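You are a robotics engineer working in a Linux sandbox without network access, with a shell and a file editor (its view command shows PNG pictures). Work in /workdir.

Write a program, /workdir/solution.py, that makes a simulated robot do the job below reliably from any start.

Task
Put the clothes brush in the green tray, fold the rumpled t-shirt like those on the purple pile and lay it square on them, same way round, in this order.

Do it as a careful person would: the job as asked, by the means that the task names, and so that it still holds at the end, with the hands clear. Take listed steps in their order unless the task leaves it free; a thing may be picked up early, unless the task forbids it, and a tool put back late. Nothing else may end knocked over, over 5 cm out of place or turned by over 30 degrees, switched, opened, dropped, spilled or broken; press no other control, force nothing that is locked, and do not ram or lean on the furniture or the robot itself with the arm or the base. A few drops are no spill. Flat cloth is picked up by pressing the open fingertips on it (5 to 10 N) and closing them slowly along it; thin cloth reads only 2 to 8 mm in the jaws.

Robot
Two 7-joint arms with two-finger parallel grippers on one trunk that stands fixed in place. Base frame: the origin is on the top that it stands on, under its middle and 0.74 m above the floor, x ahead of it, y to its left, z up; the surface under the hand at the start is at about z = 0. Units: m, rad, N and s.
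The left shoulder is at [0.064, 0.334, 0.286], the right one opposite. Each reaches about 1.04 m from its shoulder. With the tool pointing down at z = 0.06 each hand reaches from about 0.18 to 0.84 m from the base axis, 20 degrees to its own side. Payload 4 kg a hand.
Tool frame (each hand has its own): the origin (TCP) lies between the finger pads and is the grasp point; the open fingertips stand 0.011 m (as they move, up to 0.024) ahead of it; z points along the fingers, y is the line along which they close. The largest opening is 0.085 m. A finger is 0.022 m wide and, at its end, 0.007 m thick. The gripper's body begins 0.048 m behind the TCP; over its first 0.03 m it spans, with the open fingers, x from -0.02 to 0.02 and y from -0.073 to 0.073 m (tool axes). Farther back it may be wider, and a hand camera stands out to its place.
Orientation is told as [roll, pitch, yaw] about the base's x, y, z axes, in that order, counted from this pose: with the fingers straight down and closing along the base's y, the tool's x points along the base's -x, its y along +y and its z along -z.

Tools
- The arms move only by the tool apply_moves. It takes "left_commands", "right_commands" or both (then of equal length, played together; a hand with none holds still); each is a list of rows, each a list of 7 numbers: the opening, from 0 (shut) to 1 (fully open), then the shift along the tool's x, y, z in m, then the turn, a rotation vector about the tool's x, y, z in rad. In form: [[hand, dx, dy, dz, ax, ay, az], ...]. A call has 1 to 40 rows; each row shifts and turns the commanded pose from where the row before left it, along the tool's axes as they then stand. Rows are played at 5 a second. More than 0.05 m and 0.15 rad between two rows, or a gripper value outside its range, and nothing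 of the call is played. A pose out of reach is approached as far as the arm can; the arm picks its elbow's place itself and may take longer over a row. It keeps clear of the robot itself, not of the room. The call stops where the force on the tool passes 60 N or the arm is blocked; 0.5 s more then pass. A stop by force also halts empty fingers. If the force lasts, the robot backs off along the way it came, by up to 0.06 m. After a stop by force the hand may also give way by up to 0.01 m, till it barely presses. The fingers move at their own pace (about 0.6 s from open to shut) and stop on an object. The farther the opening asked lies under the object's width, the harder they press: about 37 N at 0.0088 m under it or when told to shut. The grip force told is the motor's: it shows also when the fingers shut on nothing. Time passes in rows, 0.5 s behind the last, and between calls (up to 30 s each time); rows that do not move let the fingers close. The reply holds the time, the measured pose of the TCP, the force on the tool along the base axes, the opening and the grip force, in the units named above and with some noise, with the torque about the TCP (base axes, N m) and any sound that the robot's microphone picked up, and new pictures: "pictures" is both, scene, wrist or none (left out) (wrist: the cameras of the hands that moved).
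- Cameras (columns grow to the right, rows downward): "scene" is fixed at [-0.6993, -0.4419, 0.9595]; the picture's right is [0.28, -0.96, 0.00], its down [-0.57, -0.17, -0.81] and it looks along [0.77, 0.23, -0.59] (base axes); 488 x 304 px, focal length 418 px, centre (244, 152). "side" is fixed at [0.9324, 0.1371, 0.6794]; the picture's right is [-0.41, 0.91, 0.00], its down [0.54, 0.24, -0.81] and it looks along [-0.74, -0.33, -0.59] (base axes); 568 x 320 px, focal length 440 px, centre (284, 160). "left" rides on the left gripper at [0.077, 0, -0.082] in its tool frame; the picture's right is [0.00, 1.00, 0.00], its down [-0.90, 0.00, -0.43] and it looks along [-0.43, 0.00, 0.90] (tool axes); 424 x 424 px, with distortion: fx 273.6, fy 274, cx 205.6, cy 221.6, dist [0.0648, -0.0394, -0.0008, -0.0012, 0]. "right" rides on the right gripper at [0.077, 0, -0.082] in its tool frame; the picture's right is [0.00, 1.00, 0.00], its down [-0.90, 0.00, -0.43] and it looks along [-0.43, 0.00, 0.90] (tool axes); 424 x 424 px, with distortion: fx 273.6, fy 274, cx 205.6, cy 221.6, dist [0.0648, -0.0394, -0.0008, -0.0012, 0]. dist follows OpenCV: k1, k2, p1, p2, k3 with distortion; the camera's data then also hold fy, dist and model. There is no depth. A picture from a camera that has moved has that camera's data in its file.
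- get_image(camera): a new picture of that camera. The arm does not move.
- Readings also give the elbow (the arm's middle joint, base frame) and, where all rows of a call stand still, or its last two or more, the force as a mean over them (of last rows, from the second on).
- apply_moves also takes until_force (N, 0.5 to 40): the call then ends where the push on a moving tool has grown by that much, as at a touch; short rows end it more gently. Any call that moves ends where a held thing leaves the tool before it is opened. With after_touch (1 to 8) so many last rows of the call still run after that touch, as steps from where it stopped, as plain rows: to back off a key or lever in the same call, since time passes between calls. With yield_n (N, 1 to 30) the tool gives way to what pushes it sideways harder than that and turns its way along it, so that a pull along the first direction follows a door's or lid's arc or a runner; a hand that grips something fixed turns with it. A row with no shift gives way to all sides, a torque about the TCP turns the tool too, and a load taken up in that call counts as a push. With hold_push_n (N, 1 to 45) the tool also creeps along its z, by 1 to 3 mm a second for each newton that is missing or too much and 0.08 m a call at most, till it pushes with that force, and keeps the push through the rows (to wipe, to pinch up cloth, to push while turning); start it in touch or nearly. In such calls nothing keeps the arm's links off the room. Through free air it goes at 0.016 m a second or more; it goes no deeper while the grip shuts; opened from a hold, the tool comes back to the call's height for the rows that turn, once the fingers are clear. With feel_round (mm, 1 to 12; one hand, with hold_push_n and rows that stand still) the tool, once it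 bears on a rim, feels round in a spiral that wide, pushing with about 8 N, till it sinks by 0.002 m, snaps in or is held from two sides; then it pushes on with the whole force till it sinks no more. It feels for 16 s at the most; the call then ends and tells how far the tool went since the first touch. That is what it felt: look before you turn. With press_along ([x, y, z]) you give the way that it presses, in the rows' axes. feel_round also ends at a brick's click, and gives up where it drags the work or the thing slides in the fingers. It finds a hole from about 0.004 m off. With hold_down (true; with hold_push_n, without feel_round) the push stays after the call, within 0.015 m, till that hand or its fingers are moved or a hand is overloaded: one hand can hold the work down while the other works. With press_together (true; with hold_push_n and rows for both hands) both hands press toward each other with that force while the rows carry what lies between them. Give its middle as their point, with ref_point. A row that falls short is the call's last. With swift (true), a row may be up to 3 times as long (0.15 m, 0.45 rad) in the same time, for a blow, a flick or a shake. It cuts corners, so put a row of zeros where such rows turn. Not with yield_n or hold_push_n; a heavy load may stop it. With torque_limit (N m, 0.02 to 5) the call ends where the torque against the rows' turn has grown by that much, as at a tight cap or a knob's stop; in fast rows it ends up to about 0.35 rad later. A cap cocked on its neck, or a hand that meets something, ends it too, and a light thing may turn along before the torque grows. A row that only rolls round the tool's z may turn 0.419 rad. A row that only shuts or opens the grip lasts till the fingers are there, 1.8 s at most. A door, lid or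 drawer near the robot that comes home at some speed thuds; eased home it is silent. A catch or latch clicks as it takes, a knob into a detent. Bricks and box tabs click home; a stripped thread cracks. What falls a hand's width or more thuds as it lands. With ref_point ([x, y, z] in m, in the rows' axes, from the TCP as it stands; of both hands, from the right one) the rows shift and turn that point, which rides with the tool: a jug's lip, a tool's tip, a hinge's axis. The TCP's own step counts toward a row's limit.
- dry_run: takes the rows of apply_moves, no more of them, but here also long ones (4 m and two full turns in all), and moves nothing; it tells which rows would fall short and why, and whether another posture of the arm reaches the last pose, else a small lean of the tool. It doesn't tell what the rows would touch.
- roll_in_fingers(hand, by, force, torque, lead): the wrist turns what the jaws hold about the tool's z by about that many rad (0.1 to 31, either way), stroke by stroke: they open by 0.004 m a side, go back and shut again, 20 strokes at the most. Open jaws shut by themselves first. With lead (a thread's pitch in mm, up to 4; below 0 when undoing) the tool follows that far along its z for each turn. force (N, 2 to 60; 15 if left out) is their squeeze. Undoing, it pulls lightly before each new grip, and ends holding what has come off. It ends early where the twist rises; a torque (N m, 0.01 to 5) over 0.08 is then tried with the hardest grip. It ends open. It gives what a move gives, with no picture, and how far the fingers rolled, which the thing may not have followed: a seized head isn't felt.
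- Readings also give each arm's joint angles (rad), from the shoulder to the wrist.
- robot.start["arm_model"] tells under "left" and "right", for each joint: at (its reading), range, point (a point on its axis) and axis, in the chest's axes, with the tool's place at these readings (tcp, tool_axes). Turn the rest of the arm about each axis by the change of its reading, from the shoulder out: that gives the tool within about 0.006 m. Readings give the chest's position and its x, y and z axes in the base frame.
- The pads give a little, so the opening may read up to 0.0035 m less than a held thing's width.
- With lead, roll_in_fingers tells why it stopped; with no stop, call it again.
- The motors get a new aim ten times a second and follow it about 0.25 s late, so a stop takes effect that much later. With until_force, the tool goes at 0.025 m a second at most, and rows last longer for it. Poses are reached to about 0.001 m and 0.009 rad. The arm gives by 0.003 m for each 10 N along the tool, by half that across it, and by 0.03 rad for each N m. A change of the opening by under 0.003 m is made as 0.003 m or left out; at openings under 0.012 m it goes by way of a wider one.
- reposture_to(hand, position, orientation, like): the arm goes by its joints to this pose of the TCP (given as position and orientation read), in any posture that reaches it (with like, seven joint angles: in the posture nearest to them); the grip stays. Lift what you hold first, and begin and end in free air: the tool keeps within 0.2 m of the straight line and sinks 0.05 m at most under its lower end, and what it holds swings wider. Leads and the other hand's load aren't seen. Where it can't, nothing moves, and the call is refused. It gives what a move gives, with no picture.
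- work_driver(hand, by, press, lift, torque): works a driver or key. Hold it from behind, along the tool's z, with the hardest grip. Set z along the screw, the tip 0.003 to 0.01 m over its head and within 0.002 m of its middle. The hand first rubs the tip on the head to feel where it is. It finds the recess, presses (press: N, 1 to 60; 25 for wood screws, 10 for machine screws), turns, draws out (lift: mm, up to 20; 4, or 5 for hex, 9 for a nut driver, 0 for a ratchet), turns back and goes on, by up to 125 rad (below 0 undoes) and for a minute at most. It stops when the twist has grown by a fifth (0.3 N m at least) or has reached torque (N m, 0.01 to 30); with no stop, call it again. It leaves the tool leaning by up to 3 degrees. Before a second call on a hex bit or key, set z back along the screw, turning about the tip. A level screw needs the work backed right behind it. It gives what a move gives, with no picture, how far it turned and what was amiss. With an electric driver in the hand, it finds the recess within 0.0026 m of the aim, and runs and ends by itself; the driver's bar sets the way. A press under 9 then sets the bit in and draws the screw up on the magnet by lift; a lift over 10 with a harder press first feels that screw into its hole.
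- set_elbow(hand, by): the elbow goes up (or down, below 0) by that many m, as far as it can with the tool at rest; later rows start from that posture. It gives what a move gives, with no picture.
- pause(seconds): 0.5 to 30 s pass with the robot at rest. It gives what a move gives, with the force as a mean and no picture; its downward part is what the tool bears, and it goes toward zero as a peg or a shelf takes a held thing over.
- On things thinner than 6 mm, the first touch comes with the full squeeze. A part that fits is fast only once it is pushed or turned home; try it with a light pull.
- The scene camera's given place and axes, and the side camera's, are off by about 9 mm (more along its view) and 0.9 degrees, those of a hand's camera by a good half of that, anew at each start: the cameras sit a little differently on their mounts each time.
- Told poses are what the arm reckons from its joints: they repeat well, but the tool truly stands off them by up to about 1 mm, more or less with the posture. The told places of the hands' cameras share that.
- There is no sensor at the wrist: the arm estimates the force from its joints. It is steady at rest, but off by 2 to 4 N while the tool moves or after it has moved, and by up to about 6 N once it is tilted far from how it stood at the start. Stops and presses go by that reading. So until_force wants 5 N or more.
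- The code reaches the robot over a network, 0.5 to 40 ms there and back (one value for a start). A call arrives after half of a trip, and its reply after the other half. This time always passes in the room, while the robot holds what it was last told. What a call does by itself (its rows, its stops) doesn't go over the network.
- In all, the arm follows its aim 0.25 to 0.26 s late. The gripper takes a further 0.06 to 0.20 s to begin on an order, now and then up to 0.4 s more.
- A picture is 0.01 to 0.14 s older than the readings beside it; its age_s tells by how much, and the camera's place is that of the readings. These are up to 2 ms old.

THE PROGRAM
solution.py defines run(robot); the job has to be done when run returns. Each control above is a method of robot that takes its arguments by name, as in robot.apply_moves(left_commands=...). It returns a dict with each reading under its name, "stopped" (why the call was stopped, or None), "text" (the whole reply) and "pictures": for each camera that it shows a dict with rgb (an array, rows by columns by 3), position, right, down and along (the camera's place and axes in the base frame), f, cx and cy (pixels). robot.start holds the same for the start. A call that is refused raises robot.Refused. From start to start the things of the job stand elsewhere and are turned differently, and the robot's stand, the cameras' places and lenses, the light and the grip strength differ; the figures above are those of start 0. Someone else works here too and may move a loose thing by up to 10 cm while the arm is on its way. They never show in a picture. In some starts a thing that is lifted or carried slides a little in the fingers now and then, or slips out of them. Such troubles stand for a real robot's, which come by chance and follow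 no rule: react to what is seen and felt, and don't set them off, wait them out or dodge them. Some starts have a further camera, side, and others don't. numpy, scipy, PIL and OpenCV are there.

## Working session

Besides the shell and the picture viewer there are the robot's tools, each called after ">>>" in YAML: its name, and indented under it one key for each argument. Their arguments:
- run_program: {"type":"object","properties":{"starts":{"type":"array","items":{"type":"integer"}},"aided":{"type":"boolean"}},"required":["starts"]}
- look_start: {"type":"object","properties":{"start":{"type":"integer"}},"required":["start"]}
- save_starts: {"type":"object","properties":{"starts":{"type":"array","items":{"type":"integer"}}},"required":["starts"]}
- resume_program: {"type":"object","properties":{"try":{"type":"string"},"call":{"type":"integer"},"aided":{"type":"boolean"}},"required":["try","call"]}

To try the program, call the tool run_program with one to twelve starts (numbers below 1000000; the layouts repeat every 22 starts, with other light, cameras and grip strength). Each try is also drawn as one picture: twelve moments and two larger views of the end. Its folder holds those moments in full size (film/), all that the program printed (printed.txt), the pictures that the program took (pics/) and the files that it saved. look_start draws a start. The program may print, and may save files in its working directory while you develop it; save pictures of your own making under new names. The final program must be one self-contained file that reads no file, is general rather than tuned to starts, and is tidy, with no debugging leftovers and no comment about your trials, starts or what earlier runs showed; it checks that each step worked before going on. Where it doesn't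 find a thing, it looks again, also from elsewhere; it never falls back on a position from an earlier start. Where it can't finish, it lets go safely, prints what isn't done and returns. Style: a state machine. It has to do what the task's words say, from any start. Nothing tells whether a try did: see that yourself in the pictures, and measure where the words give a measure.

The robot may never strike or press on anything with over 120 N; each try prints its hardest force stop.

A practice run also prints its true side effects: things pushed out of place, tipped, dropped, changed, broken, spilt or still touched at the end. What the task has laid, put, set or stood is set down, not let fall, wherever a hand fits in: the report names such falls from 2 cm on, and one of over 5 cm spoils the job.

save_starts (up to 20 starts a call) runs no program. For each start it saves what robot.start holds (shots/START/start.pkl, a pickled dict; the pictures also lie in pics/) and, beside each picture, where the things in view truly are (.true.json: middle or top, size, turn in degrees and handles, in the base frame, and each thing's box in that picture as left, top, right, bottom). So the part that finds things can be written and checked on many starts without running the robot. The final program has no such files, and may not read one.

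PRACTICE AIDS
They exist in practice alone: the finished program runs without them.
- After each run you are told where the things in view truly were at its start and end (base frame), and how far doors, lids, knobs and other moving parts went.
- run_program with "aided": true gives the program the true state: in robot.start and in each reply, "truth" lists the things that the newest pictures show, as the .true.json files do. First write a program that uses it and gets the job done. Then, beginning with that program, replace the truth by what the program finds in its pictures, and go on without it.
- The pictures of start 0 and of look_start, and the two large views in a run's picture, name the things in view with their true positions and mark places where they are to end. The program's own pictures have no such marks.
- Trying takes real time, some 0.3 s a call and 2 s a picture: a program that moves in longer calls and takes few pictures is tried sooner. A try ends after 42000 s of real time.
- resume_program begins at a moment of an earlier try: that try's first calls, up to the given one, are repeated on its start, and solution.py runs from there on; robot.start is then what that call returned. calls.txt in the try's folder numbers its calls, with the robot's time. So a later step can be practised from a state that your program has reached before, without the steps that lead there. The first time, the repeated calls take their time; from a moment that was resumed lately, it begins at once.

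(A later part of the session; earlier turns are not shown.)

View /workdir/tmp/a.png

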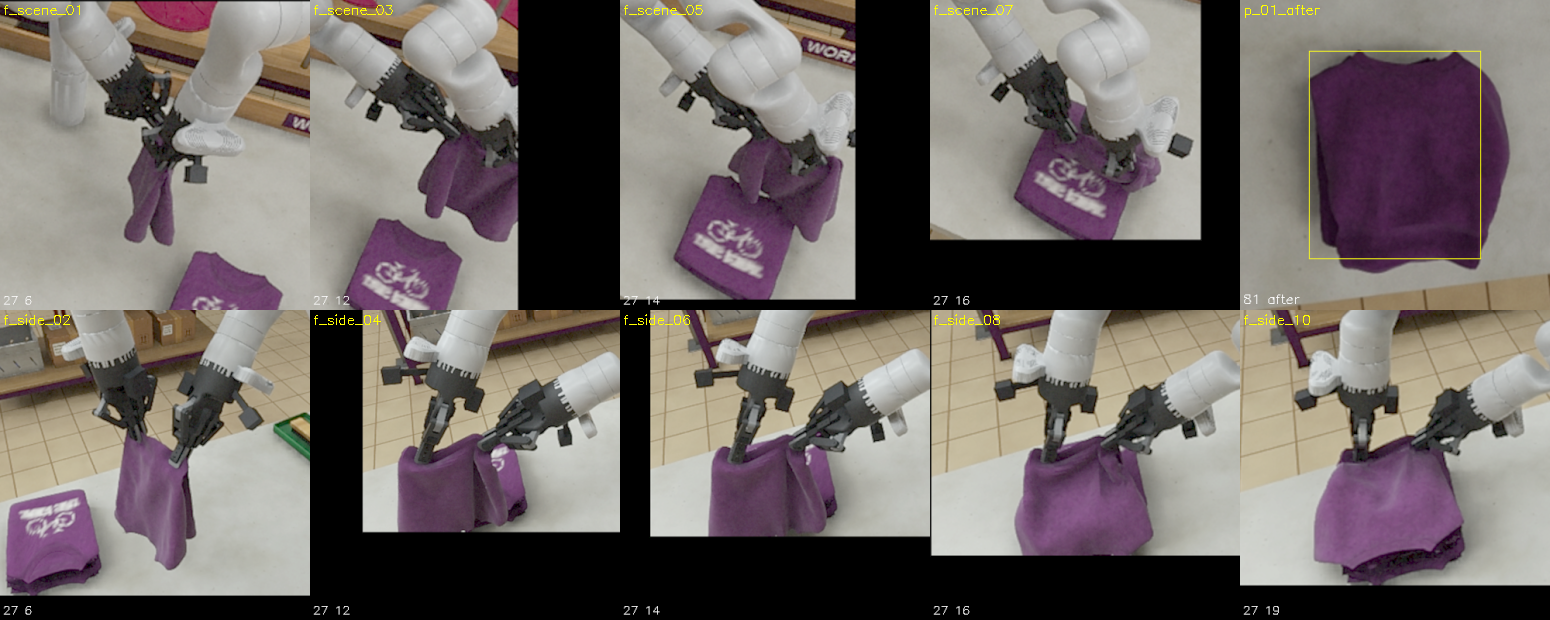

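```bash
cd /workdir; wc -l dev/src/*.py; cat dev/src/10_geometry.py dev/src/20_arms.py
```

```text
  167 dev/src/10_geometry.py
  271 dev/src/20_arms.py
  307 dev/src/30_sight.py
  214 dev/src/40_shirt.py
  116 dev/src/45_paths.py
   34 dev/src/48_brush.py
  319 dev/src/50_plans.py
  421 dev/src/60_job.py
 1849 total
"""Put the clothes brush in the green tray, then fold the t-shirt and lay it on its pile.

Points and directions on the table are complex numbers, x + iy in the base frame.
The job itself is the state machine `Job` at the end of this file.
"""
from dataclasses import dataclass, replace

import cv2
import numpy as np
from scipy import ndimage
from scipy.spatial.transform import Rotation, Slerp


class Setback(Exception):
    """A step did not work out; the job lets go, looks again and carries on."""


# ----------------------------------------------------------------------------- plane geometry

CELL = 0.004
CORNER = -0.5 - 1.1j
GRID = CORNER + CELL * (np.arange(400)[:, None] + 1j * np.arange(550))


def unit(z):
    return z / np.maximum(np.abs(z), 1e-9)


def dot(a, b):
    return (np.conj(a) * b).real


def cross(a, b):
    """Positive where b points to the left of a."""
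    return (np.conj(a) * b).imag


def mirror(z, point, along):
    return point + along ** 2 * np.conj(z - point)


def off_segment(z, a, b):
    share = np.clip(dot(b - a, z - a) / np.maximum(np.abs(b - a) ** 2, 1e-9), 0, 1)
    return np.abs(z - a - share * (b - a))


def ramp(value, good, bad):
    """A cost that is 0 up to `good` and passes 1 at `bad`."""
    return np.clip((value - good) / (bad - good), 0, None) ** 2


def xyz(z, height):
    return np.stack(np.broadcast_arrays(np.real(z), np.imag(z), height), -1)


def flat(position):
    return position[..., 0] + 1j * position[..., 1]


def cell(z):
    index = (np.asarray(z) - CORNER) / CELL + (0.5 + 0.5j)
    return (np.clip(index.real, 0, GRID.shape[0] - 1).astype(int),
            np.clip(index.imag, 0, GRID.shape[1] - 1).astype(int))


def at(field, z):
    return field[cell(z)]


def between_cells(field, z):
    index = (z - CORNER) / CELL
    return ndimage.map_coordinates(field, [index.real, index.imag], order=1, mode="nearest")


def outside(mask):
    """Signed distance to the mask's edge, negative within it."""
    def depth(region):
        steps = cv2.distanceTransform(region.astype(np.uint8), cv2.DIST_L2, cv2.DIST_MASK_PRECISE)
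        return np.clip(steps - 0.5, 0, 500) * CELL
    return depth(~mask) - depth(mask)


def drawn(polygon):
    """The cells whose centres lie in the polygon."""
    index = (polygon - CORNER) / CELL
    low = np.maximum(np.floor([index.real.min(), index.imag.min()]), 0).astype(int)
    high = np.maximum(np.ceil([index.real.max(), index.imag.max()]) + 1, 0).astype(int)
    window = slice(low[0], high[0]), slice(low[1], high[1])
    spokes = polygon[:, None, None] - GRID[window]
    mask = np.zeros(GRID.shape, bool)
    mask[window] = np.abs(np.angle(np.roll(spokes, -1, 0) * np.conj(spokes)).sum(0)) > np.pi
    return mask


def opened(mask, radius):
    return outside(outside(mask) < -radius) < radius


def closed(mask, radius):
    return ~opened(~mask, radius)


def area(mask):
    return mask.sum() * CELL ** 2


def patches(mask, least):
    """The connected parts of a mask that have at least this area, largest first."""
    labels, _ = ndimage.label(mask)
    sizes = np.bincount(labels.ravel())[1:] * CELL ** 2
    return [labels == k + 1 for k in np.argsort(-sizes) if sizes[k] >= least]


def border(mask):
    contours, _ = cv2.findContours(mask.astype(np.uint8), cv2.RETR_EXTERNAL, cv2.CHAIN_APPROX_NONE)
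    contour = max(contours, key=len)[:, 0]
    return GRID[contour[:, 1], contour[:, 0]]


def hull(points):
    """The convex hull, anticlockwise."""
    return points[cv2.convexHull(np.float32(xyz(points, 0)[:, :2]), returnPoints=False)[:, 0]]


def spaced(polygon, count):
    """So many points, evenly spread round a closed polygon."""
    ring = np.append(polygon, polygon[0])
    way = np.append(0, np.cumsum(np.abs(np.diff(ring))))
    return np.interp(np.arange(count) * way[-1] / count, way, ring)


@dataclass
class Box:
    """A rectangle on the table; `along` is the unit direction of its length."""
    centre: complex
    along: complex
    length: float
    width: float

    @classmethod
    def around(cls, mask):
        centre, size, degrees = cv2.minAreaRect(np.float32(xyz(GRID[mask], 0)[:, :2]))
        along = np.exp(1j * np.radians(degrees + (0 if size[0] > size[1] else 90)))
        return cls(complex(*centre), along, max(size) + CELL / 2, min(size) + CELL / 2)

    def corners(self, margin=0.0):
        ends, sides = np.array([1, 1, -1, -1]), np.array([-1j, 1j, 1j, -1j])
        return self.centre + self.along * (ends * (self.length / 2 + margin) + sides * (self.width / 2 + margin))

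    def mask(self, margin=0.0):
        return drawn(self.corners(margin))


def minimise(cost, guesses, spread, keep=6, rounds=16, trials=48):
    """Refine the best guesses (rows of parameters) by a shrinking random search."""
    rng = np.random.default_rng(0)
    best = guesses[np.argsort(cost(guesses))[:keep]]
    for scale in np.geomspace(1, 0.06, rounds):
        steps = rng.normal(size=(len(best), trials, len(spread))) * scale * np.asarray(spread)
        steps[:, 0] = 0
        tried = best[:, None] + steps
        costs = cost(tried.reshape(-1, len(spread))).reshape(len(best), trials)
        best = tried[np.arange(len(best)), costs.argmin(1)]
    costs = costs.min(1)
    return best[costs.argmin()], costs.min()


# ----------------------------------------------------------------------------- the arms

HANDS = ("left", "right")
OTHER = {"left": "right", "right": "left"}
SIDE = {"left": 1, "right": -1}
BASE = {"left": 0.06 + 0.33j, "right": 0.06 - 0.33j}
JOINT_SIGNS = {"left": np.array([-1, 1, 1, 1, 1, 1, 1]), "right": np.array([1, 1, -1, 1, -1, 1, -1])}
SHOULDER_HEIGHT, UPPER_ARM, FOREARM, WRIST_TO_TCP = 0.2857, 0.4208, 0.3143, 0.3095
FULL_OPENING, FINGER_WIDTH = 0.085, 0.022
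CAMERA_IN_TOOL = np.array([0.077, 0, -0.082])
CAMERA_PITCH = 0.446
HALF_TURN = np.diag([-1.0, -1, 1])
POINTING_DOWN = np.diag([-1.0, 1, -1])
# Balls that cover the wrist, the gripper and its camera (tool frame), and the mast: x, y, z, radius.
HAND_BALLS = np.array([[0, 0, -0.24, 0.048], [0, 0, -0.17, 0.045], [-0.01, 0, -0.11, 0.046],
                       [0.055, 0.022, -0.155, 0.025], [0.055, -0.022, -0.155, 0.025], [0.08, 0, -0.095, 0.027],
                       [0, 0.04, -0.06, 0.03], [0, -0.04, -0.06, 0.03],
                       [0, 0.025, 0.005, 0.014], [0, -0.025, 0.005, 0.014]])
FINGER_BALLS = 2  # the last ones
MAST_BALLS = np.linspace([0, 0, 0.02, 0.052], [-0.15, 0, 0.9, 0.035], 14)


def turn_about(axis, angle):
    """Rotation matrices about x (0), y (1) or z (2)."""
    matrix = np.zeros(np.shape(angle) + (3, 3))
    i, j = (axis + 1) % 3, (axis + 2) % 3
    matrix[..., axis, axis] = 1
    matrix[..., i, i] = matrix[..., j, j] = np.cos(angle)
    matrix[..., j, i] = np.sin(angle)
    matrix[..., i, j] = -np.sin(angle)
    return matrix


def tool_axes(yaw, lean=0j):
    """Fingers down with the camera towards `yaw`, then tipped towards `lean` by its length."""
    towards = np.angle(lean)
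    return (turn_about(2, towards) @ turn_about(1, -np.abs(lean)) @ turn_about(2, yaw - towards)
            @ HALF_TURN @ POINTING_DOWN)


def angles_between(axes, other_axes):
    return np.arccos(np.clip(((axes * other_axes).sum((-1, -2)) - 1) / 2, -1, 1))


def forward(hand, joints):
    """Elbow, wrist, TCP and tool axes at these joint angles."""
    q = np.moveaxis(joints, -1, 0)
    axes = turn_about(2, q[0]) @ turn_about(1, q[1])
    elbow = xyz(BASE[hand], SHOULDER_HEIGHT) + UPPER_ARM * axes[..., 2]
    axes = axes @ turn_about(2, q[2]) @ turn_about(1, q[3])
    wrist = elbow + FOREARM * axes[..., 2]
    axes = axes @ turn_about(2, q[4]) @ turn_about(1, q[5]) @ turn_about(2, q[6]) @ HALF_TURN
    return elbow, wrist, wrist + WRIST_TO_TCP * axes[..., 2], axes


def posture(hand, position, axes):
    """Joint angles for a pose with the elbow up, and their strain: over 1 is out of reach."""
    wrist = position - WRIST_TO_TCP * axes[..., 2] - xyz(BASE[hand], SHOULDER_HEIGHT)
    reach = np.linalg.norm(wrist, axis=-1)
    swing = np.angle(flat(wrist))
    bend = np.arccos(np.clip((reach ** 2 - UPPER_ARM ** 2 - FOREARM ** 2) / (2 * UPPER_ARM * FOREARM), -1, 1))
    lift = (np.arctan2(np.abs(flat(wrist)), wrist[..., 2])
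            - np.arctan2(FOREARM * np.sin(bend), UPPER_ARM + FOREARM * np.cos(bend)))
    rest = turn_about(1, -lift - bend) @ turn_about(2, -swing) @ axes @ HALF_TURN
    twist = np.arctan2(rest[..., 1, 2], rest[..., 0, 2])
    nod = np.arccos(np.clip(rest[..., 2, 2], -1, 1))
    roll = np.arctan2(rest[..., 2, 1], -rest[..., 2, 0])
    strain = (ramp(reach, 0.70, 0.729) + ramp(reach, 0.29, 0.255) + ramp(np.abs(flat(wrist)), 0.1, 0.04)
              + ramp(np.abs(swing), 1.9, 2.6) + ramp(np.abs(twist), 1.0, 2.0) + ramp(nod, 1.78, 1.98)
              + ramp(nod, 0.45, 0.15) + ramp(np.abs(roll), 2.1, 2.8) + ramp(lift, -0.15, -0.6))
    return np.stack([swing, lift, 0 * swing, bend, twist, nod, roll], -1), strain


def lean_table():
    """The outward lean of the tool that an arm needs, by distance and height in centimetres."""
    distance, height, lean = np.meshgrid(np.arange(56) / 50, np.arange(41) / 50, np.linspace(-0.9, 1.5, 41),
                                         indexing="ij")
    _, strain = posture("left", xyz(BASE["left"] + distance, height), tool_axes(0.0, lean + 0j))
    best = lean[0, 0][(lean ** 2 + 2 * strain).argmin(-1)]
    return ndimage.gaussian_filter(best, 0.8, mode="nearest")


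LEAN_TABLE = lean_table()


def easy_lean(hand, point, height):
    outward = point - BASE[hand]
    return unit(outward) * ndimage.map_coordinates(LEAN_TABLE, [np.abs(outward) * 50, height * 50], order=1,
                                                   mode="nearest")


def through(keys, steps):
    """Rows that run evenly from each key row to the next, in so many steps for each."""
    keys = np.array(keys, float)
    return np.vstack([keys[:1]] + [np.linspace(a, b, n + 1)[1:] for a, b, n in zip(keys[:-1], keys[1:], steps)])


def body(hand, joints, slack=0.0):
    """Balls that cover an arm. `slack` allows for the elbow, whose place the arm picks itself."""
    elbow, wrist, tcp, axes = forward(hand, joints)
    shoulder = xyz(BASE[hand], SHOULDER_HEIGHT) + 0 * elbow
    play = slack * np.sin(joints[..., 3] / 2)
    links = [(shoulder * [1, 1, share], 0.05) for share in (0.1, 0.4, 0.7, 1)]
    links += [(shoulder + share * (elbow - shoulder), 0.052 + share * play) for share in (0.2, 0.4, 0.6, 0.8, 1)]
    links += [(wrist + share * (elbow - wrist), 0.05 + share * play) for share in (0.75, 0.5, 0.25, 0)]
    links += [(tcp + axes @ ball[:3], ball[3]) for ball in HAND_BALLS]
    return np.stack([np.concatenate([centre, (radius + 0 * play)[..., None]], -1) for centre, radius in links], -2)


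def gap_between(balls, other_balls):
    a, b = np.float32(balls[..., :, None, :]), np.float32(other_balls[..., None, :, :])
    squares = sum((a[..., k] - b[..., k]) ** 2 for k in range(3))
    return (np.sqrt(squares) - a[..., 3] - b[..., 3]).min((-1, -2))


def parked(hand):
    """A pose above the arm's own base, off to its side."""
    outward = np.exp(1j * SIDE[hand])
    return xyz(BASE[hand] + 0.3 * outward, 0.46), tool_axes(np.angle(outward), 0.35 * outward)


class Arms:
    """Plays paths of absolute poses, and keeps the arms off each other and off the site."""

    ELBOW_SLACK = 0.04

    def __init__(self, robot, site):
        self.robot, self.site, self.reply = robot, site, robot.start
        self.pose = {hand: self.measured(hand) for hand in HANDS}
        self.opening = {hand: self.width(hand) for hand in HANDS}

    def measured(self, hand):
        axes = Rotation.from_euler("xyz", self.reply[hand + "_orientation"]).as_matrix() @ POINTING_DOWN
        return np.array(self.reply[hand + "_position"]), axes

    def joints(self, hand):
        return np.array(self.reply[hand + "_joint angles"]) * JOINT_SIGNS[hand]

    def width(self, hand):
        return self.reply[hand + "_grip_width"]

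    def holds(self, hand):
        """Whether the fingers were told to shut and have something between them."""
        return self.opening[hand] < 0.027 and self.width(hand) > self.opening[hand] + 0.001

    def play(self, paths, opening=None, **options):
        """Follow {hand: (positions, axes)} with {hand: a width, or one for each row}; tell why it stopped."""
        count = len(next(iter(paths.values()))[0])
        for first in range(0, count, 40):
            commands = {}
            for hand, (positions, axes) in paths.items():
                widths = np.broadcast_to((opening or {}).get(hand, self.opening[hand]), count)
                rows = commands[hand + "_commands"] = []
                for k in range(first, min(first + 40, count)):
                    position, frame = self.pose[hand]
                    rows.append([min(float(widths[k]) / FULL_OPENING, 1.0),
                                 *(frame.T @ (positions[k] - position)).tolist(),
                                 *Rotation.from_matrix(frame.T @ axes[k]).as_rotvec().tolist()])
                    self.pose[hand], self.opening[hand] = (positions[k], axes[k]), widths[k]
            missed = self.send(commands, options)
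            if self.reply["stopped"]:
                return self.reply["stopped"]
            if missed > 0.025:
                return "a pose was out of reach"
        return None

    def send(self, commands, options):
        """Make one call, and return how far the hands ended from their aims."""
        try:
            self.reply = self.robot.apply_moves(**commands, **options)
        except self.robot.Refused as refusal:
            self.pose = {hand: self.measured(hand) for hand in HANDS}
            raise Setback(f"a move was refused ({refusal})") from refusal
        return self.note_misses()

    def note_misses(self):
        worst = 0.0
        for hand in HANDS:
            position, axes = self.measured(hand)
            missed = np.linalg.norm(position - self.pose[hand][0])
            if missed > 0.008 or angles_between(axes, self.pose[hand][1]) > 0.04 or self.reply["stopped"]:
                self.pose[hand] = position, axes
            worst = max(worst, missed)
        return worst

    def follow(self, paths, opening=None, **options):
        """Like play, but a stop is a setback."""
        stopped = self.play(paths, opening, **options)
        if stopped:
            raise Setback(stopped)

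    def straight(self, shifts, step=0.04, rows=1):
        """Paths that shift the hands by {hand: vector} without turning them."""
        rows = int(max([rows] + [np.ceil(np.linalg.norm(shift) / step) for shift in shifts.values()]))
        return {hand: (self.pose[hand][0] + np.arange(1, rows + 1)[:, None] / rows * np.asarray(shift),
                       [self.pose[hand][1]] * rows) for hand, shift in shifts.items()}

    def set_fingers(self, hands, width):
        self.follow(self.straight(dict.fromkeys(hands, np.zeros(3))), dict.fromkeys(hands, width))

    def trace(self, paths, step, **options):
        """Run from where the hands are through {hand: (positions, axes)}, by at most `step` a row."""
        swift = step > 0.045
        paths = {hand: [np.concatenate([[now], later]) for now, later in zip(self.pose[hand], path)]
                 for hand, path in paths.items()}
        effort = np.max([np.hypot(np.linalg.norm(np.diff(positions, axis=0), axis=1) / step,
                                  angles_between(axes[1:], axes[:-1]) / (0.25 if swift else 0.135))
                         for positions, axes in paths.values()], 0)
        effort = np.append(0, np.cumsum(effort + 1e-6))
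        moments = np.linspace(0, effort[-1], int(np.ceil(effort[-1])) + 1)[1:]
        self.follow({hand: (np.stack([np.interp(moments, effort, column) for column in positions.T], -1),
                            Slerp(effort, Rotation.from_matrix(axes))(moments).as_matrix())
                     for hand, (positions, axes) in paths.items()}, swift=swift, **options)

    def rise(self, hands, height=0.16):
        """Take the hands straight up to this height."""
        shifts = {hand: [0, 0, height - self.pose[hand][0][2]] for hand in hands
                  if self.pose[hand][0][2] < height - 0.01}
        if shifts:
            self.play(self.straight(shifts))

    def travel(self, goals, opening=FULL_OPENING):
        """Go through free air to {hand: (position, axes)}; a hand without a goal parks. Empty hands open."""
        rests = {hand: posture(hand, *parked(hand))[0] for hand in HANDS}
        ends = {hand: posture(hand, *goals[hand])[0] if hand in goals else rests[hand] for hand in HANDS}
        routes = []
        for first, second in OTHER.items():
            last = [(second, ends[second]), (first, ends[first])]
            routes += [last, [(first, rests[first])] + last, [(first, rests[first]), (second, rests[second])] + last]
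        room, route = max(((self.room_on_the_way(route), route) for route in routes),
                          key=lambda entry: min(entry[0], 0.03) - 0.002 * len(entry[1]))
        if room < 0:
            raise Setback("there is no free way for the arms")
        for hand, joints in route:
            self.swing(hand, joints)
        exact = {hand: ([position], [axes]) for hand, (position, axes) in goals.items()}
        if exact:
            self.follow(exact, {hand: opening for hand in goals if not self.holds(hand)})

    def room_on_the_way(self, route):
        """The least room that the arms have if their joints move evenly, one arm at a time."""
        joints, room = {hand: self.joints(hand) for hand in HANDS}, np.inf
        for hand, end in route:
            path, joints[hand] = np.linspace(joints[hand], end, 16), end
            balls = body(hand, path)
            gaps = np.min([gap_between(balls, body(OTHER[hand], joints[OTHER[hand]])), self.site.gap(balls),
                           forward(hand, path)[2][:, 2] - 0.07], 0)
            room = min(room, gaps[1:].min() - min(gaps[0] - 0.005, 0))
        return room

    def swing(self, hand, end):
        """Take one arm to a posture by its joints, in legs that are nearly straight."""
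        start = self.joints(hand)
        if np.abs(end - start).max() < 0.05:
            return
        way = forward(hand, np.linspace(start, end, 9))[2]
        bow = np.linalg.norm(way - np.linspace(way[0], way[-1], 9), axis=1).max()
        for joints in np.linspace(start, end, int(np.sqrt(bow / 0.14)) + 2)[1:]:
            position, axes = forward(hand, joints)[2:]
            try:
                self.reply = self.robot.reposture_to(
                    hand=hand, position=position.tolist(), like=(joints * JOINT_SIGNS[hand]).tolist(),
                    orientation=Rotation.from_matrix(axes @ POINTING_DOWN.T).as_euler("xyz").tolist())
            except self.robot.Refused:
                steps = int(np.abs(joints - self.joints(hand)).sum() / 0.1) + 2
                self.follow({hand: forward(hand, np.linspace(self.joints(hand), joints, steps)[1:])[2:]}, swift=True)
                continue
            self.pose[hand] = position, axes
            if self.note_misses() > 0.025 or self.reply["stopped"]:
                raise Setback(self.reply["stopped"] or "a posture was not reached")
```

```bash
cd /workdir; cat dev/src/45_paths.py dev/src/50_plans.py
```

```text
# ----------------------------------------------------------------------------- paths for pinching and carrying

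TIP = 0.021  # the nearly shut fingertips stand so far ahead of the TCP
PINCH_OPENING = 0.04
ON_CLOTH, HOVER = 0.002, 0.11  # heights of the fingertips
UNFIT = 50.0
TWISTS = np.arange(20) * np.pi / 10
SWAYS = np.concatenate([[0]] + [size * np.exp(2j * np.pi * (np.arange(count) + size) / count)
                                for size, count in ((0.2, 6), (0.42, 8), (0.66, 8))])
TILTS = np.linspace(-0.66, 0.66, len(SWAYS))


@dataclass
class Plan:
    """Each hand's positions and axes: above its pinch, at it, and so on to the release and clear of it."""
    cost: float = UNFIT
    paths: dict = None
    heading: complex = 0j  # the way that the cloth goes at the end
    lands: np.ndarray = None  # points where it will lie

    def part(self, rows):
        return {hand: (positions[rows], axes[rows]) for hand, (positions, axes) in self.paths.items()}

    def widened(self, by):
        """The same plan with the hands so much farther apart."""
        shift = xyz(unit(flat(self.paths["left"][0] - self.paths["right"][0])) * by / 2, 0)
        return replace(self, paths={hand: (positions + SIDE[hand] * shift, axes)
                                    for hand, (positions, axes) in self.paths.items()})


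def cheapest(plans):
    return min([Plan(), *plans], key=lambda plan: plan.cost)


class Ways:
    """The poses that a hand may have at each row of a track, and the best path through them.

    A row has the fingertips' x, y and z, and the angle along which the jaws should close.
    """

    def __init__(self, site, hand, track, fussy):
        twist, choice = (values.ravel() for values in np.meshgrid(TWISTS, np.arange(len(SWAYS))))
        yaw = track[:, 3:] + np.pi / 2 + twist
        lean = easy_lean(hand, flat(track), track[:, 2] + TIP)[:, None] + SWAYS[choice]
        lean[1] = TILTS[choice] * np.exp(1j * yaw[1])  # both fingertips have to meet the table
        self.axes = tool_axes(yaw, lean)
        self.positions = track[:, None, :3] + [0, 0, TIP / 2] - TIP / 2 * self.axes[..., 2]
        self.positions[1, :, 2] += (FINGER_WIDTH * np.sin(np.abs(lean[1])) + TIP * (np.cos(np.abs(lean[1])) - 1)) / 2
        self.positions[[0, -1]] -= xyz(HOVER * lean[[0, -1]], 0)  # the tool comes and goes along its fingers
        self.sideways = dot(1j * np.exp(1j * track[:, 3:]), lean)
        joints, strain = posture(hand, self.positions, self.axes)
        self.balls = np.float32(body(hand, joints, Arms.ELBOW_SLACK))
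        gap = site.gap(self.balls)
        weight = np.full((len(track), 1), 1.5 / len(track))
        weight[[1, -2]] = [[1], [0.5]]
        self.cost = (weight * (fussy * np.sin(twist) ** 2 + 0.7 * strain + 0.5 * np.abs(lean) ** 2)
                     + 0.3 * ramp(gap, 0.02, 0.003) + UNFIT * ((strain > 1.3) | (gap < 0)))
        self.cost[1] += 1.5 * np.abs(lean[1]) ** 2
        joints = np.float32(joints)
        squares = (joints ** 2).sum(-1)
        moves = squares[:-1, :, None] + squares[1:, None] - 2 * joints[:-1] @ joints[1:].transpose(0, 2, 1)
        self.moves = 0.25 * moves + UNFIT * np.float32(moves > 3)
        self.moves += 0.8 * fussy * np.abs(np.angle(np.exp(1j * (twist[:, None] - twist))))
        self.choose(0 * self.cost)

    def choose(self, extra):
        """Find the cheapest path, with these further costs of the poses."""
        total, came = self.cost[0] + extra[0], []
        for moves, cost in zip(self.moves, (self.cost + extra)[1:]):
            totals = np.float32(total[:, None]) + moves
            came.append(totals.argmin(0))
            total = totals.min(0) + cost
        picks = [total.argmin()]
        for origins in came[::-1]:
            picks.insert(0, origins[picks[0]])
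        self.picks = np.arange(len(picks)), np.array(picks)
        self.total = total.min() - extra[self.picks].sum()


def make_plan(site, tracks, fussy, cost=0.0):
    """Paths along {hand: track}, from pinch to release, that keep the arms clear of everything."""
    ways = {}
    for hand, track in tracks.items():
        clear = track[[0, -1]] + [0, 0, HOVER, 0]
        ways[hand] = Ways(site, hand, np.vstack([clear[0], track, clear[1]]), fussy)
        if ways[hand].total >= UNFIT:
            return Plan()

    def arm(hand):
        if hand in ways:
            return ways[hand].balls[ways[hand].picks]
        return body(hand, posture(hand, *parked(hand))[0], Arms.ELBOW_SLACK)[None]

    def nearness(gap):
        return 0.15 * ramp(gap, 0.04, 0.015) + 2 * ramp(gap, 0.018, 0.008)

    def wringing(hand):
        """The cost of splaying the tools otherwise than at the pinch, which strains the cloth between them."""
        way, other = ways[hand], ways[OTHER[hand]]
        splay = way.sideways - other.sideways[other.picks][:, None]
        cost = 0.15 * fussy * (splay - splay[way.picks][1]) ** 2
        cost[[0, 1, -1]] = 0
        return cost

    for care in (0.1, 0.4, 1.0):
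        for hand, way in ways.items():
            gap = gap_between(way.balls, arm(OTHER[hand])[:, None])
            extra = nearness(gap)
            extra[[0, -1]] += 0.3 * ramp(gap[[0, -1]], 0.09, 0.03)
            way.choose(care * (extra + wringing(hand) if len(ways) == 2 else extra))
    gap = gap_between(arm("left"), arm("right"))
    cost += sum(way.total for way in ways.values()) + nearness(gap).sum() + UNFIT * (gap.min() < 0.008)
    return Plan(cost, {hand: (way.positions[way.picks], way.axes[way.picks]) for hand, way in ways.items()},
                unit(sum(flat(track[-1] - track[-2]) for track in tracks.values())))


# ----------------------------------------------------------------------------- planning the folds

LAY_HEIGHT = 0.012  # of the fingertips, where they let go
CREASE = np.array([0.076, 0.085 + 0.4j])  # the side folds close in a little, so that the lower half stays hidden
CHEST = 0.224  # from the collar to the cross fold
HARDEST_FOLD = 14.0
OVERHANG = 0.045  # the folded shirt first hangs so far over the pile's edge, and is then drawn up


def either_way_round(site, tracks, fussy):
    return cheapest(make_plan(site, dict(zip(hands, tracks)), fussy) for hands in (HANDS, HANDS[::-1]))


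def plan_fold(site, grips, crease, outward, end_height):
    """Turn two points over a crease, in low arches. The pinch and the bend use up some of the flap."""
    angle = np.linspace(0, np.pi, 11)
    share, tracks = (1 - np.cos(angle)) / 2, []
    for grip in grips:
        way = 2 * dot(outward, grip - crease) - PINCH_OPENING / 2 - 0.006
        height = ON_CLOTH + share * (end_height - ON_CLOTH) + min(0.35 * way, 0.2 * way + 0.015, 0.07) * np.sin(angle)
        tracks.append(np.column_stack([xyz(grip - outward * way * share, height), np.angle(outward) + 0 * angle]))
    return either_way_round(site, tracks, 6.0)


def side_folded(lie, side):
    """The lie with one side folded over."""
    low, high = lie.spread(sided(CREASE, side))
    return replace(lie, crease=low, ridge=side * unit(high - low))


def plan_side_fold(site, cloth, lie, side):
    """Fold one side over. Where the corners are hard to get at, the grips move away from them."""
    folded, best = side_folded(lie, side), Plan()
    for hem_shift, sleeve_shift in ((0, 0), (0, 0.025), (0.03, 0), (0.03, 0.045)):
        extra = 100 * (hem_shift + sleeve_shift)
        if extra + 2 < best.cost:
            plan = plan_fold(site, cloth.side_grips(lie, side, hem_shift, sleeve_shift), folded.crease,
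                             -1j * folded.ridge, LAY_HEIGHT)
            best = cheapest([best, replace(plan, cost=plan.cost + extra)])
    return best


def plan_cross_fold(site, cloth, strip):
    crease = strip.centre + strip.along * (strip.length / 2 - CHEST)
    return plan_fold(site, cloth.end_grips(strip), crease, -strip.along, LAY_HEIGHT + 0.006)


def plan_transfer(site, cloth, packet):
    """Hang the folded shirt from the corners of its fold, and draw it on to the pile with its print up."""
    pile, outward = site.pile, -packet.along
    offsets = (np.array(cloth.end_grips(packet)) - packet.centre) / outward
    lead = offsets.real.mean()
    start, end, hang = packet.centre + lead * outward, pile.centre - lead * pile.along, packet.length / 2 + lead
    top, brink, low = PILE_HEIGHT + hang + 0.03, PILE_HEIGHT + hang - OVERHANG, PILE_HEIGHT + 0.022
    # The place and the height of the hands, the share of the turn, the shirt's pitch in half turns, and its slack.
    keys = [(start, 0.001, 0, 0, 0), (start - 0.3 * hang * outward, 0.6 * hang, 0, 0.35, 0.008),
            (start - 0.7 * hang * outward, top, 0, 0.5, 0.008), (end + (hang + 0.035) * pile.along, top, 1, 0.5, 0.008),
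            (end + (hang + 0.035) * pile.along, brink + 0.005, 1, 0.5, 0.008),
            (end + (hang - 0.02) * pile.along, brink, 1, 0.5, 0.008),
            (end + OVERHANG * pile.along, low + 0.006, 1, 1, 0.008), (end, low, 1, 1, 0)]
    x, y, height, share, pitch, slack = through([(point.real, point.imag, *rest) for point, *rest in keys],
                                                [2, 2, 6, 1, 1, 3, 2]).T
    plans = []
    for sides in (offsets, offsets[::-1]):
        line = 1j * np.sign(sides[0].imag)
        angle = np.angle(outward) + share * (np.angle(line * pile.along / 1j) - np.angle(line * outward / 1j))
        tracks = {}
        for hand, offset in zip(HANDS, sides - lead):
            shift = offset.real * np.cos(np.pi * pitch) + 1j * (offset.imag - np.sign(offset.imag) * slack / 2)
            tracks[hand] = np.column_stack([xyz(x + 1j * y + shift * np.exp(1j * angle),
                                                height + offset.real * np.sin(np.pi * pitch)), angle])
        plans.append(make_plan(site, tracks, 4.0))
    return cheapest(plans)


def rehearse(site, cloth, lie):
    """The cost of the hardest step in folding and stacking a shirt that lies flat."""
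    length, up = NECK.imag, 1j * lie.turn
    strip = Box(lie.spread(0.5j * length), up, length, 2 * CREASE[0].real + 0.008)
    packet = Box(lie.spread(1j * (length - CHEST / 2)), up, CHEST, 2 * CREASE.real.mean() + 0.008)
    return max(plan_transfer(site, Cloth(packet.mask()), packet).cost,
               plan_cross_fold(site, Cloth(strip.mask()), strip).cost,
               *(plan_side_fold(site, cloth, lie, side).cost for side in (1, -1)))


# ----------------------------------------------------------------------------- planning where to lay the shirt

DRAG = 0.07  # cloth that is laid down is pulled this much farther, to smooth it
LIFT_ROWS = 5


def crowding(left, right):
    """The cost of the arms' nearness, with the hands above these points."""
    apart = np.minimum(off_segment(left, BASE["right"], right), off_segment(right, BASE["left"], left))
    crossed = ((cross(left - BASE["left"], BASE["right"] - BASE["left"])
                * cross(left - BASE["left"], right - BASE["left"]) < 0)
               & (cross(right - BASE["right"], BASE["left"] - BASE["right"])
                  * cross(right - BASE["right"], left - BASE["right"]) < 0))
    return ramp(apart, 0.22, 0.135) + 9 * crossed


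def elbowing(left, right):
    """The same for points so near each other that the tools have to lean apart."""
    middle = (left + right) / 2
    natural = unit(unit(BASE["left"] - middle) - unit(BASE["right"] - middle))
    reach = np.maximum(np.abs(left - BASE["left"]), np.abs(right - BASE["right"]))
    return ramp(reach, 0.6, 0.76) + ramp(dot(natural, unit(left - right)), 0.25, -0.15)


def two_hands(site, left, right, nearness=crowding):
    """A rough cost of the hands working at these points of the table."""
    return at(site.ease["left"], left) + at(site.ease["right"], right) + nearness(left, right)


def any_two_hands(site, *stops, nearness=crowding):
    """The same for pairs of points in turn, whichever hand takes which."""
    return np.min([np.max([two_hands(site, *pair[::way], nearness) for pair in stops], 0) for way in (1, -1)], 0)


def aloft(hand, point):
    reach = np.abs(point - BASE[hand])
    return (ramp(reach, 0.78, 0.93) + ramp(reach, 0.24, 0.15) + ramp(off_segment(0, BASE[hand], point), 0.2, 0.12)
            + ramp(off_segment(BASE[OTHER[hand]], BASE[hand], point), 0.26, 0.16))


def folding_cost(site, spread):
    """A rough cost of folding and stacking a shirt whose own points `spread` takes to the table."""
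    cost, pair, pile = 0.0, np.array([0.063, -0.063]), site.pile
    for side in (1, -1):
        taken = np.array([hold_point("hem", side), hold_point("sleeve", side)])
        cost += any_two_hands(site, spread(taken), spread(2 * side * CREASE.real - np.conj(taken)))
    cost += any_two_hands(site, spread(pair + 0.02j), spread(pair + 0.35j), nearness=elbowing)
    at_pile = np.array([max(elbowing(*(pile.centre + pile.along * (end + 1j * way * pair))) for end in (-0.09, 0.14))
                        for way in (1, -1)])
    return cost + np.min([two_hands(site, *spread(way * pair + 0.215j), elbowing) + extra
                          for way, extra in zip((1, -1), at_pile - at_pile.min())], 0)


class Lays:
    """The places where cloth that hangs from the hands could be laid, and what they cost.

    `shape` has points of the laid cloth: x from the right hand to the left one, y behind the hands.
    """

    def __init__(self, site, hands, span, shape):
        self.site, self.span, self.shape, self.top = site, span, shape, shape.imag.max() + 0.07
        self.end, self.back, side = (values.ravel() for values in np.meshgrid(
            GRID[::4, ::4][site.room[::4, ::4] > 0.02], np.exp(1j * np.arange(40) * np.pi / 20), (1, -1)[:len(hands)]))
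        self.line = self.back / (1j * side)
        self.cost = 0.6 * sum(at(site.ease[hand], self.place(SIDE[hand] * span / 2)) for hand in hands)
        self.keep(self.cost < 3)
        stops = {hand: self.place(SIDE[hand] * span / 2 + 1j * np.linspace(0, self.top + DRAG, 7)) for hand in hands}
        self.cost += 0.6 * sum(aloft(hand, stops[hand][1:]).max(0) for hand in hands)
        if len(hands) == 2:
            self.cost += 0.6 * crowding(**stops)[[0, -1]].sum(0)
        self.keep(self.cost < 4)
        for shift, weight in ((0, 1.0), (1j * (DRAG - 0.02), 0.4)):
            cramped = np.minimum(ramp(at(site.room, self.place(shape + shift)), 0.035, 0.0), 12)
            self.cost += weight * (0.5 * cramped.max(0) + 3 * cramped.mean(0))
        self.keep(np.argsort(self.cost)[:8000])

    def keep(self, which):
        self.end, self.back, self.line, self.cost = (values[which] for values in
                                                     (self.end, self.back, self.line, self.cost))

    def place(self, points):
        """Where each lay takes these points of the shape."""
        return self.end + np.multiply.outer(np.real(points), self.line) + np.multiply.outer(np.imag(points), self.back)

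    def tracks(self, k, grips, middle):
        """Lift the cloth until it hangs, carry it over, and pull it down along the table."""
        points = [grip.point for grip in grips.values()]
        centre, first_line, back = np.mean(points), points[0] - points[-1], self.back[k]
        end, start, finish = self.end[k] + 0.015 * back, np.angle(first_line / 1j), np.angle(self.line[k] / 1j)
        keys = [(centre, ON_CLOTH, start, abs(first_line), 1), ((centre + middle) / 2, self.top, start, self.span, 0),
                (end + back * (self.top - LAY_HEIGHT + DRAG), self.top, finish, self.span, 0),
                (end + back * DRAG, LAY_HEIGHT + 0.012, finish, self.span, 0), (end, LAY_HEIGHT, finish, self.span, 0)]
        x, y, height, angle, width, twisted = through([(point.real, point.imag, *rest) for point, *rest in keys],
                                                      [LIFT_ROWS, 7, 6, 1]).T
        tracks = {}
        for hand, grip in grips.items():
            point = x + 1j * y + SIDE[hand] * 0.5j * width * np.exp(1j * angle)
            closing = angle if len(grips) == 2 else np.unwrap(np.angle(point - BASE[hand]))
            twist = np.angle((grip.closing / np.exp(1j * closing[0])) ** 2) / 2
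            tracks[hand] = np.column_stack([xyz(point, height), closing + twist * (twisted if len(grips) == 2 else 1)])
        return tracks

    def plan(self, grips, middle, outlook, tries=6):
        """The best plan from these grips, counting the cost of the work to come after each lay."""
        cost, best = self.cost + outlook, Plan()
        for hand, grip in grips.items():
            over = self.place(SIDE[hand] * self.span / 2 + 1j * (self.top + DRAG))
            cost += 0.3 * aloft(hand, np.linspace((grip.point + middle) / 2, over, 6)[1:-1]).max(0)
        for _ in range(tries):
            if not len(cost) or cost.min() + 2 > best.cost:
                break
            k = cost.argmin()
            plan = make_plan(self.site, self.tracks(k, grips, middle), 0.5 * len(grips), cost[k])
            best = cheapest([best, replace(plan, lands=self.place(self.shape)[:, k])])
            cost[np.abs(self.end - self.end[k]) + 0.15 * (np.abs(self.back - self.back[k])
                                                          + np.abs(self.line - self.line[k])) < 0.12] = np.inf
        return best


def plan_draw_out(site, cloth, grips):
    """Lift the shirt by one of these (grip, cost) and lay it out as a strip."""
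    strip = spaced(np.array([0, 0.08 + 0.2j, 0.06 + 0.38j, 0.52j, -0.06 + 0.38j, -0.08 + 0.2j]), 24)
    best = Plan()
    for hand in HANDS:
        lays = Lays(site, [hand], 0.0, strip)
        outlook = np.mean([any_two_hands(site, lays.place(np.array([0.02j, end]))) for end in (0.42j, 0.5j)], 0)
        for grip, extra in sorted(grips, key=lambda entry: entry[1]):
            if at(site.ease[hand], grip.point) < 9 and extra + 1 < best.cost:
                best = cheapest([best, lays.plan({hand: grip}, cloth.middle, outlook + extra, tries=3)])
    return best


def plan_open_strip(site, cloth, ends):
    """Lift a strip by both ends, so that it unrolls, and lay it out."""
    sail = spaced(np.array([0.25, 0.2 + 0.18j, 0.08 + 0.3j, -0.08 + 0.3j, -0.2 + 0.18j, -0.25]), 30)
    lays = Lays(site, HANDS, abs(ends[0].point - ends[1].point) + 0.03, np.append(sail, 0.55 * sail + 0.05j))
    outlook = np.mean([np.minimum(*(extra + any_two_hands(site, lays.place(sided(np.array([end, 0.07 + 0.27j]), side)))
                                    for end, extra in ((0.24, 0), (-0.24, 1)))) for side in (1, -1)], 0)
    return cheapest(lays.plan(dict(zip(HANDS, grips)), cloth.middle, outlook) for grips in (ends, ends[::-1])
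                    if two_hands(site, grips[0].point, grips[1].point) < 9)


# The ways to hang the shirt: the left and the right hand's hold, and the cost of folding straight afterwards.
HANGS = {((left, side), (right, side if left != right else -side)): flaw for side in (1, -1)
         for left, right, flaw in (("hem", "sleeve", 0), ("sleeve", "hem", 0), ("hem", "hem", 0.7),
                                   ("shoulder", "shoulder", 5), ("sleeve", "sleeve", 99))}


class Spreading:
    """Looks several lays ahead, for one that leaves the shirt face down where it can be folded."""

    ONE_MORE, HOPELESS = 3.0, 25.0

    def __init__(self, site):
        self.site, self.lays, self.lies = site, {}, {}
        self.retake, self.finish, self.rehearsed, self.outlook = {}, {}, {}, {}
        for hang, flaw in HANGS.items():
            spread = self.spreader(hang)
            self.retake[hang] = np.array([two_hands(site, *spread(np.array([hold_point(*hold) for hold in other])))
                                          for other in HANGS])
            middle, across, up = spread(MIDDLE + np.array([0, 0.01, 0.01j]))
            turn = unit(up - middle) / 1j
            self.lies[hang] = Lie(middle - turn * MIDDLE, turn)
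            self.finish[hang] = flaw + folding_cost(site, spread) + 99 * (dot(turn, across - middle) < 0)
            self.rehearsed[hang] = np.zeros(len(middle), bool)
        for _ in range(10):
            untried = [(value, hang, k) for hang, (value, k) in self.solve().items()
                       if value < self.HOPELESS and self.finish[hang][k] < self.outlook[hang][k]
                       and not self.rehearsed[hang][k]]
            if not untried:
                break
            _, hang, k = min(untried)
            lie = Lie(self.lies[hang].origin[k], self.lies[hang].turn[k])
            self.can_fold(Cloth(drawn(lie.spread(OUTLINE))), lie)

    def can_fold(self, cloth, lie):
        """Rehearse the folding of a flat shirt, and bear the outcome in mind for lays like it."""
        cost = rehearse(self.site, cloth, lie)
        for hang, lies in self.lies.items():
            near = np.abs(lies.spread(MIDDLE) - lie.spread(MIDDLE)) + 0.2 * np.abs(lies.turn - lie.turn) < 0.07
            extra = 0.3 * max(cost - 3, 0) * ~self.rehearsed[hang] if cost < HARDEST_FOLD else 15
            self.finish[hang] += near * extra
            self.rehearsed[hang] |= near
        return cost < HARDEST_FOLD

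    def solve(self):
        """Work out the cost of what follows each lay; return each hang's best lay, by cost and index."""
        best = dict.fromkeys(HANGS, (self.HOPELESS, None))
        for _ in range(5):
            for hang in HANGS:
                again = self.ONE_MORE + (self.retake[hang] + [[value] for value, _ in best.values()]).min(0)
                self.outlook[hang] = np.minimum(again, 0.7 * self.finish[hang] + 0.3 * again)
                cost = np.append(self.lays[self.kind(hang)].cost + self.outlook[hang], self.HOPELESS)
                best[hang] = cost.min(), cost.argmin()
        return best

    @staticmethod
    def kind(hang):
        return hang[0][0], hang[1][0]

    def spreader(self, hang):
        """The function that takes points of the face-down shirt to where each lay of this hang puts them."""
        left, right = (hold_point(*hold) for hold in hang)

        def hanging(own):
            point = (own - (left + right) / 2) / unit(left - right)
            return point.real + 1j * np.abs(point.imag)

        if self.kind(hang) not in self.lays:
            outline = spaced(OUTLINE, 36)
            shape = hanging(np.concatenate([OUTLINE, outline, MIDDLE + 0.55 * (outline[::2] - MIDDLE)]))
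            self.lays[self.kind(hang)] = Lays(self.site, HANDS, abs(left - right), shape)
        return lambda own: self.lays[self.kind(hang)].place(hanging(own))

    def plan(self, cloth, lie, recent):
        """The next hang and its plan; hangs like the `recent` ones are the less likely to help."""
        face, options, best = cloth.face(lie), [], (None, Plan())
        self.solve()
        for hang in HANGS:
            grips = cloth.hold_grip(lie, *hang), cloth.hold_grip(lie, *hang[::-1])
            if all(grips):
                mirrored = tuple((name, -side) for name, side in hang)
                outlook = (((1 - face) * self.outlook[hang] + (1 + face) * self.outlook[mirrored]) / 2
                           + 0.8 * sum(set(self.kind(hang)) == set(self.kind(other)) for other in recent)
                           + 0.5 * two_hands(self.site, grips[0].point, grips[1].point))
                lays = self.lays[self.kind(hang)]
                options.append(((lays.cost + outlook).min(initial=UNFIT), hang, lays, grips, outlook))
        for estimate, hang, lays, grips, outlook in sorted(options, key=lambda option: option[0]):
            if estimate + 2 < best[1].cost:
                plan = lays.plan(dict(zip(HANDS, grips)), cloth.middle, outlook)
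                best = (hang, plan) if plan.cost < best[1].cost else best
        return best
```

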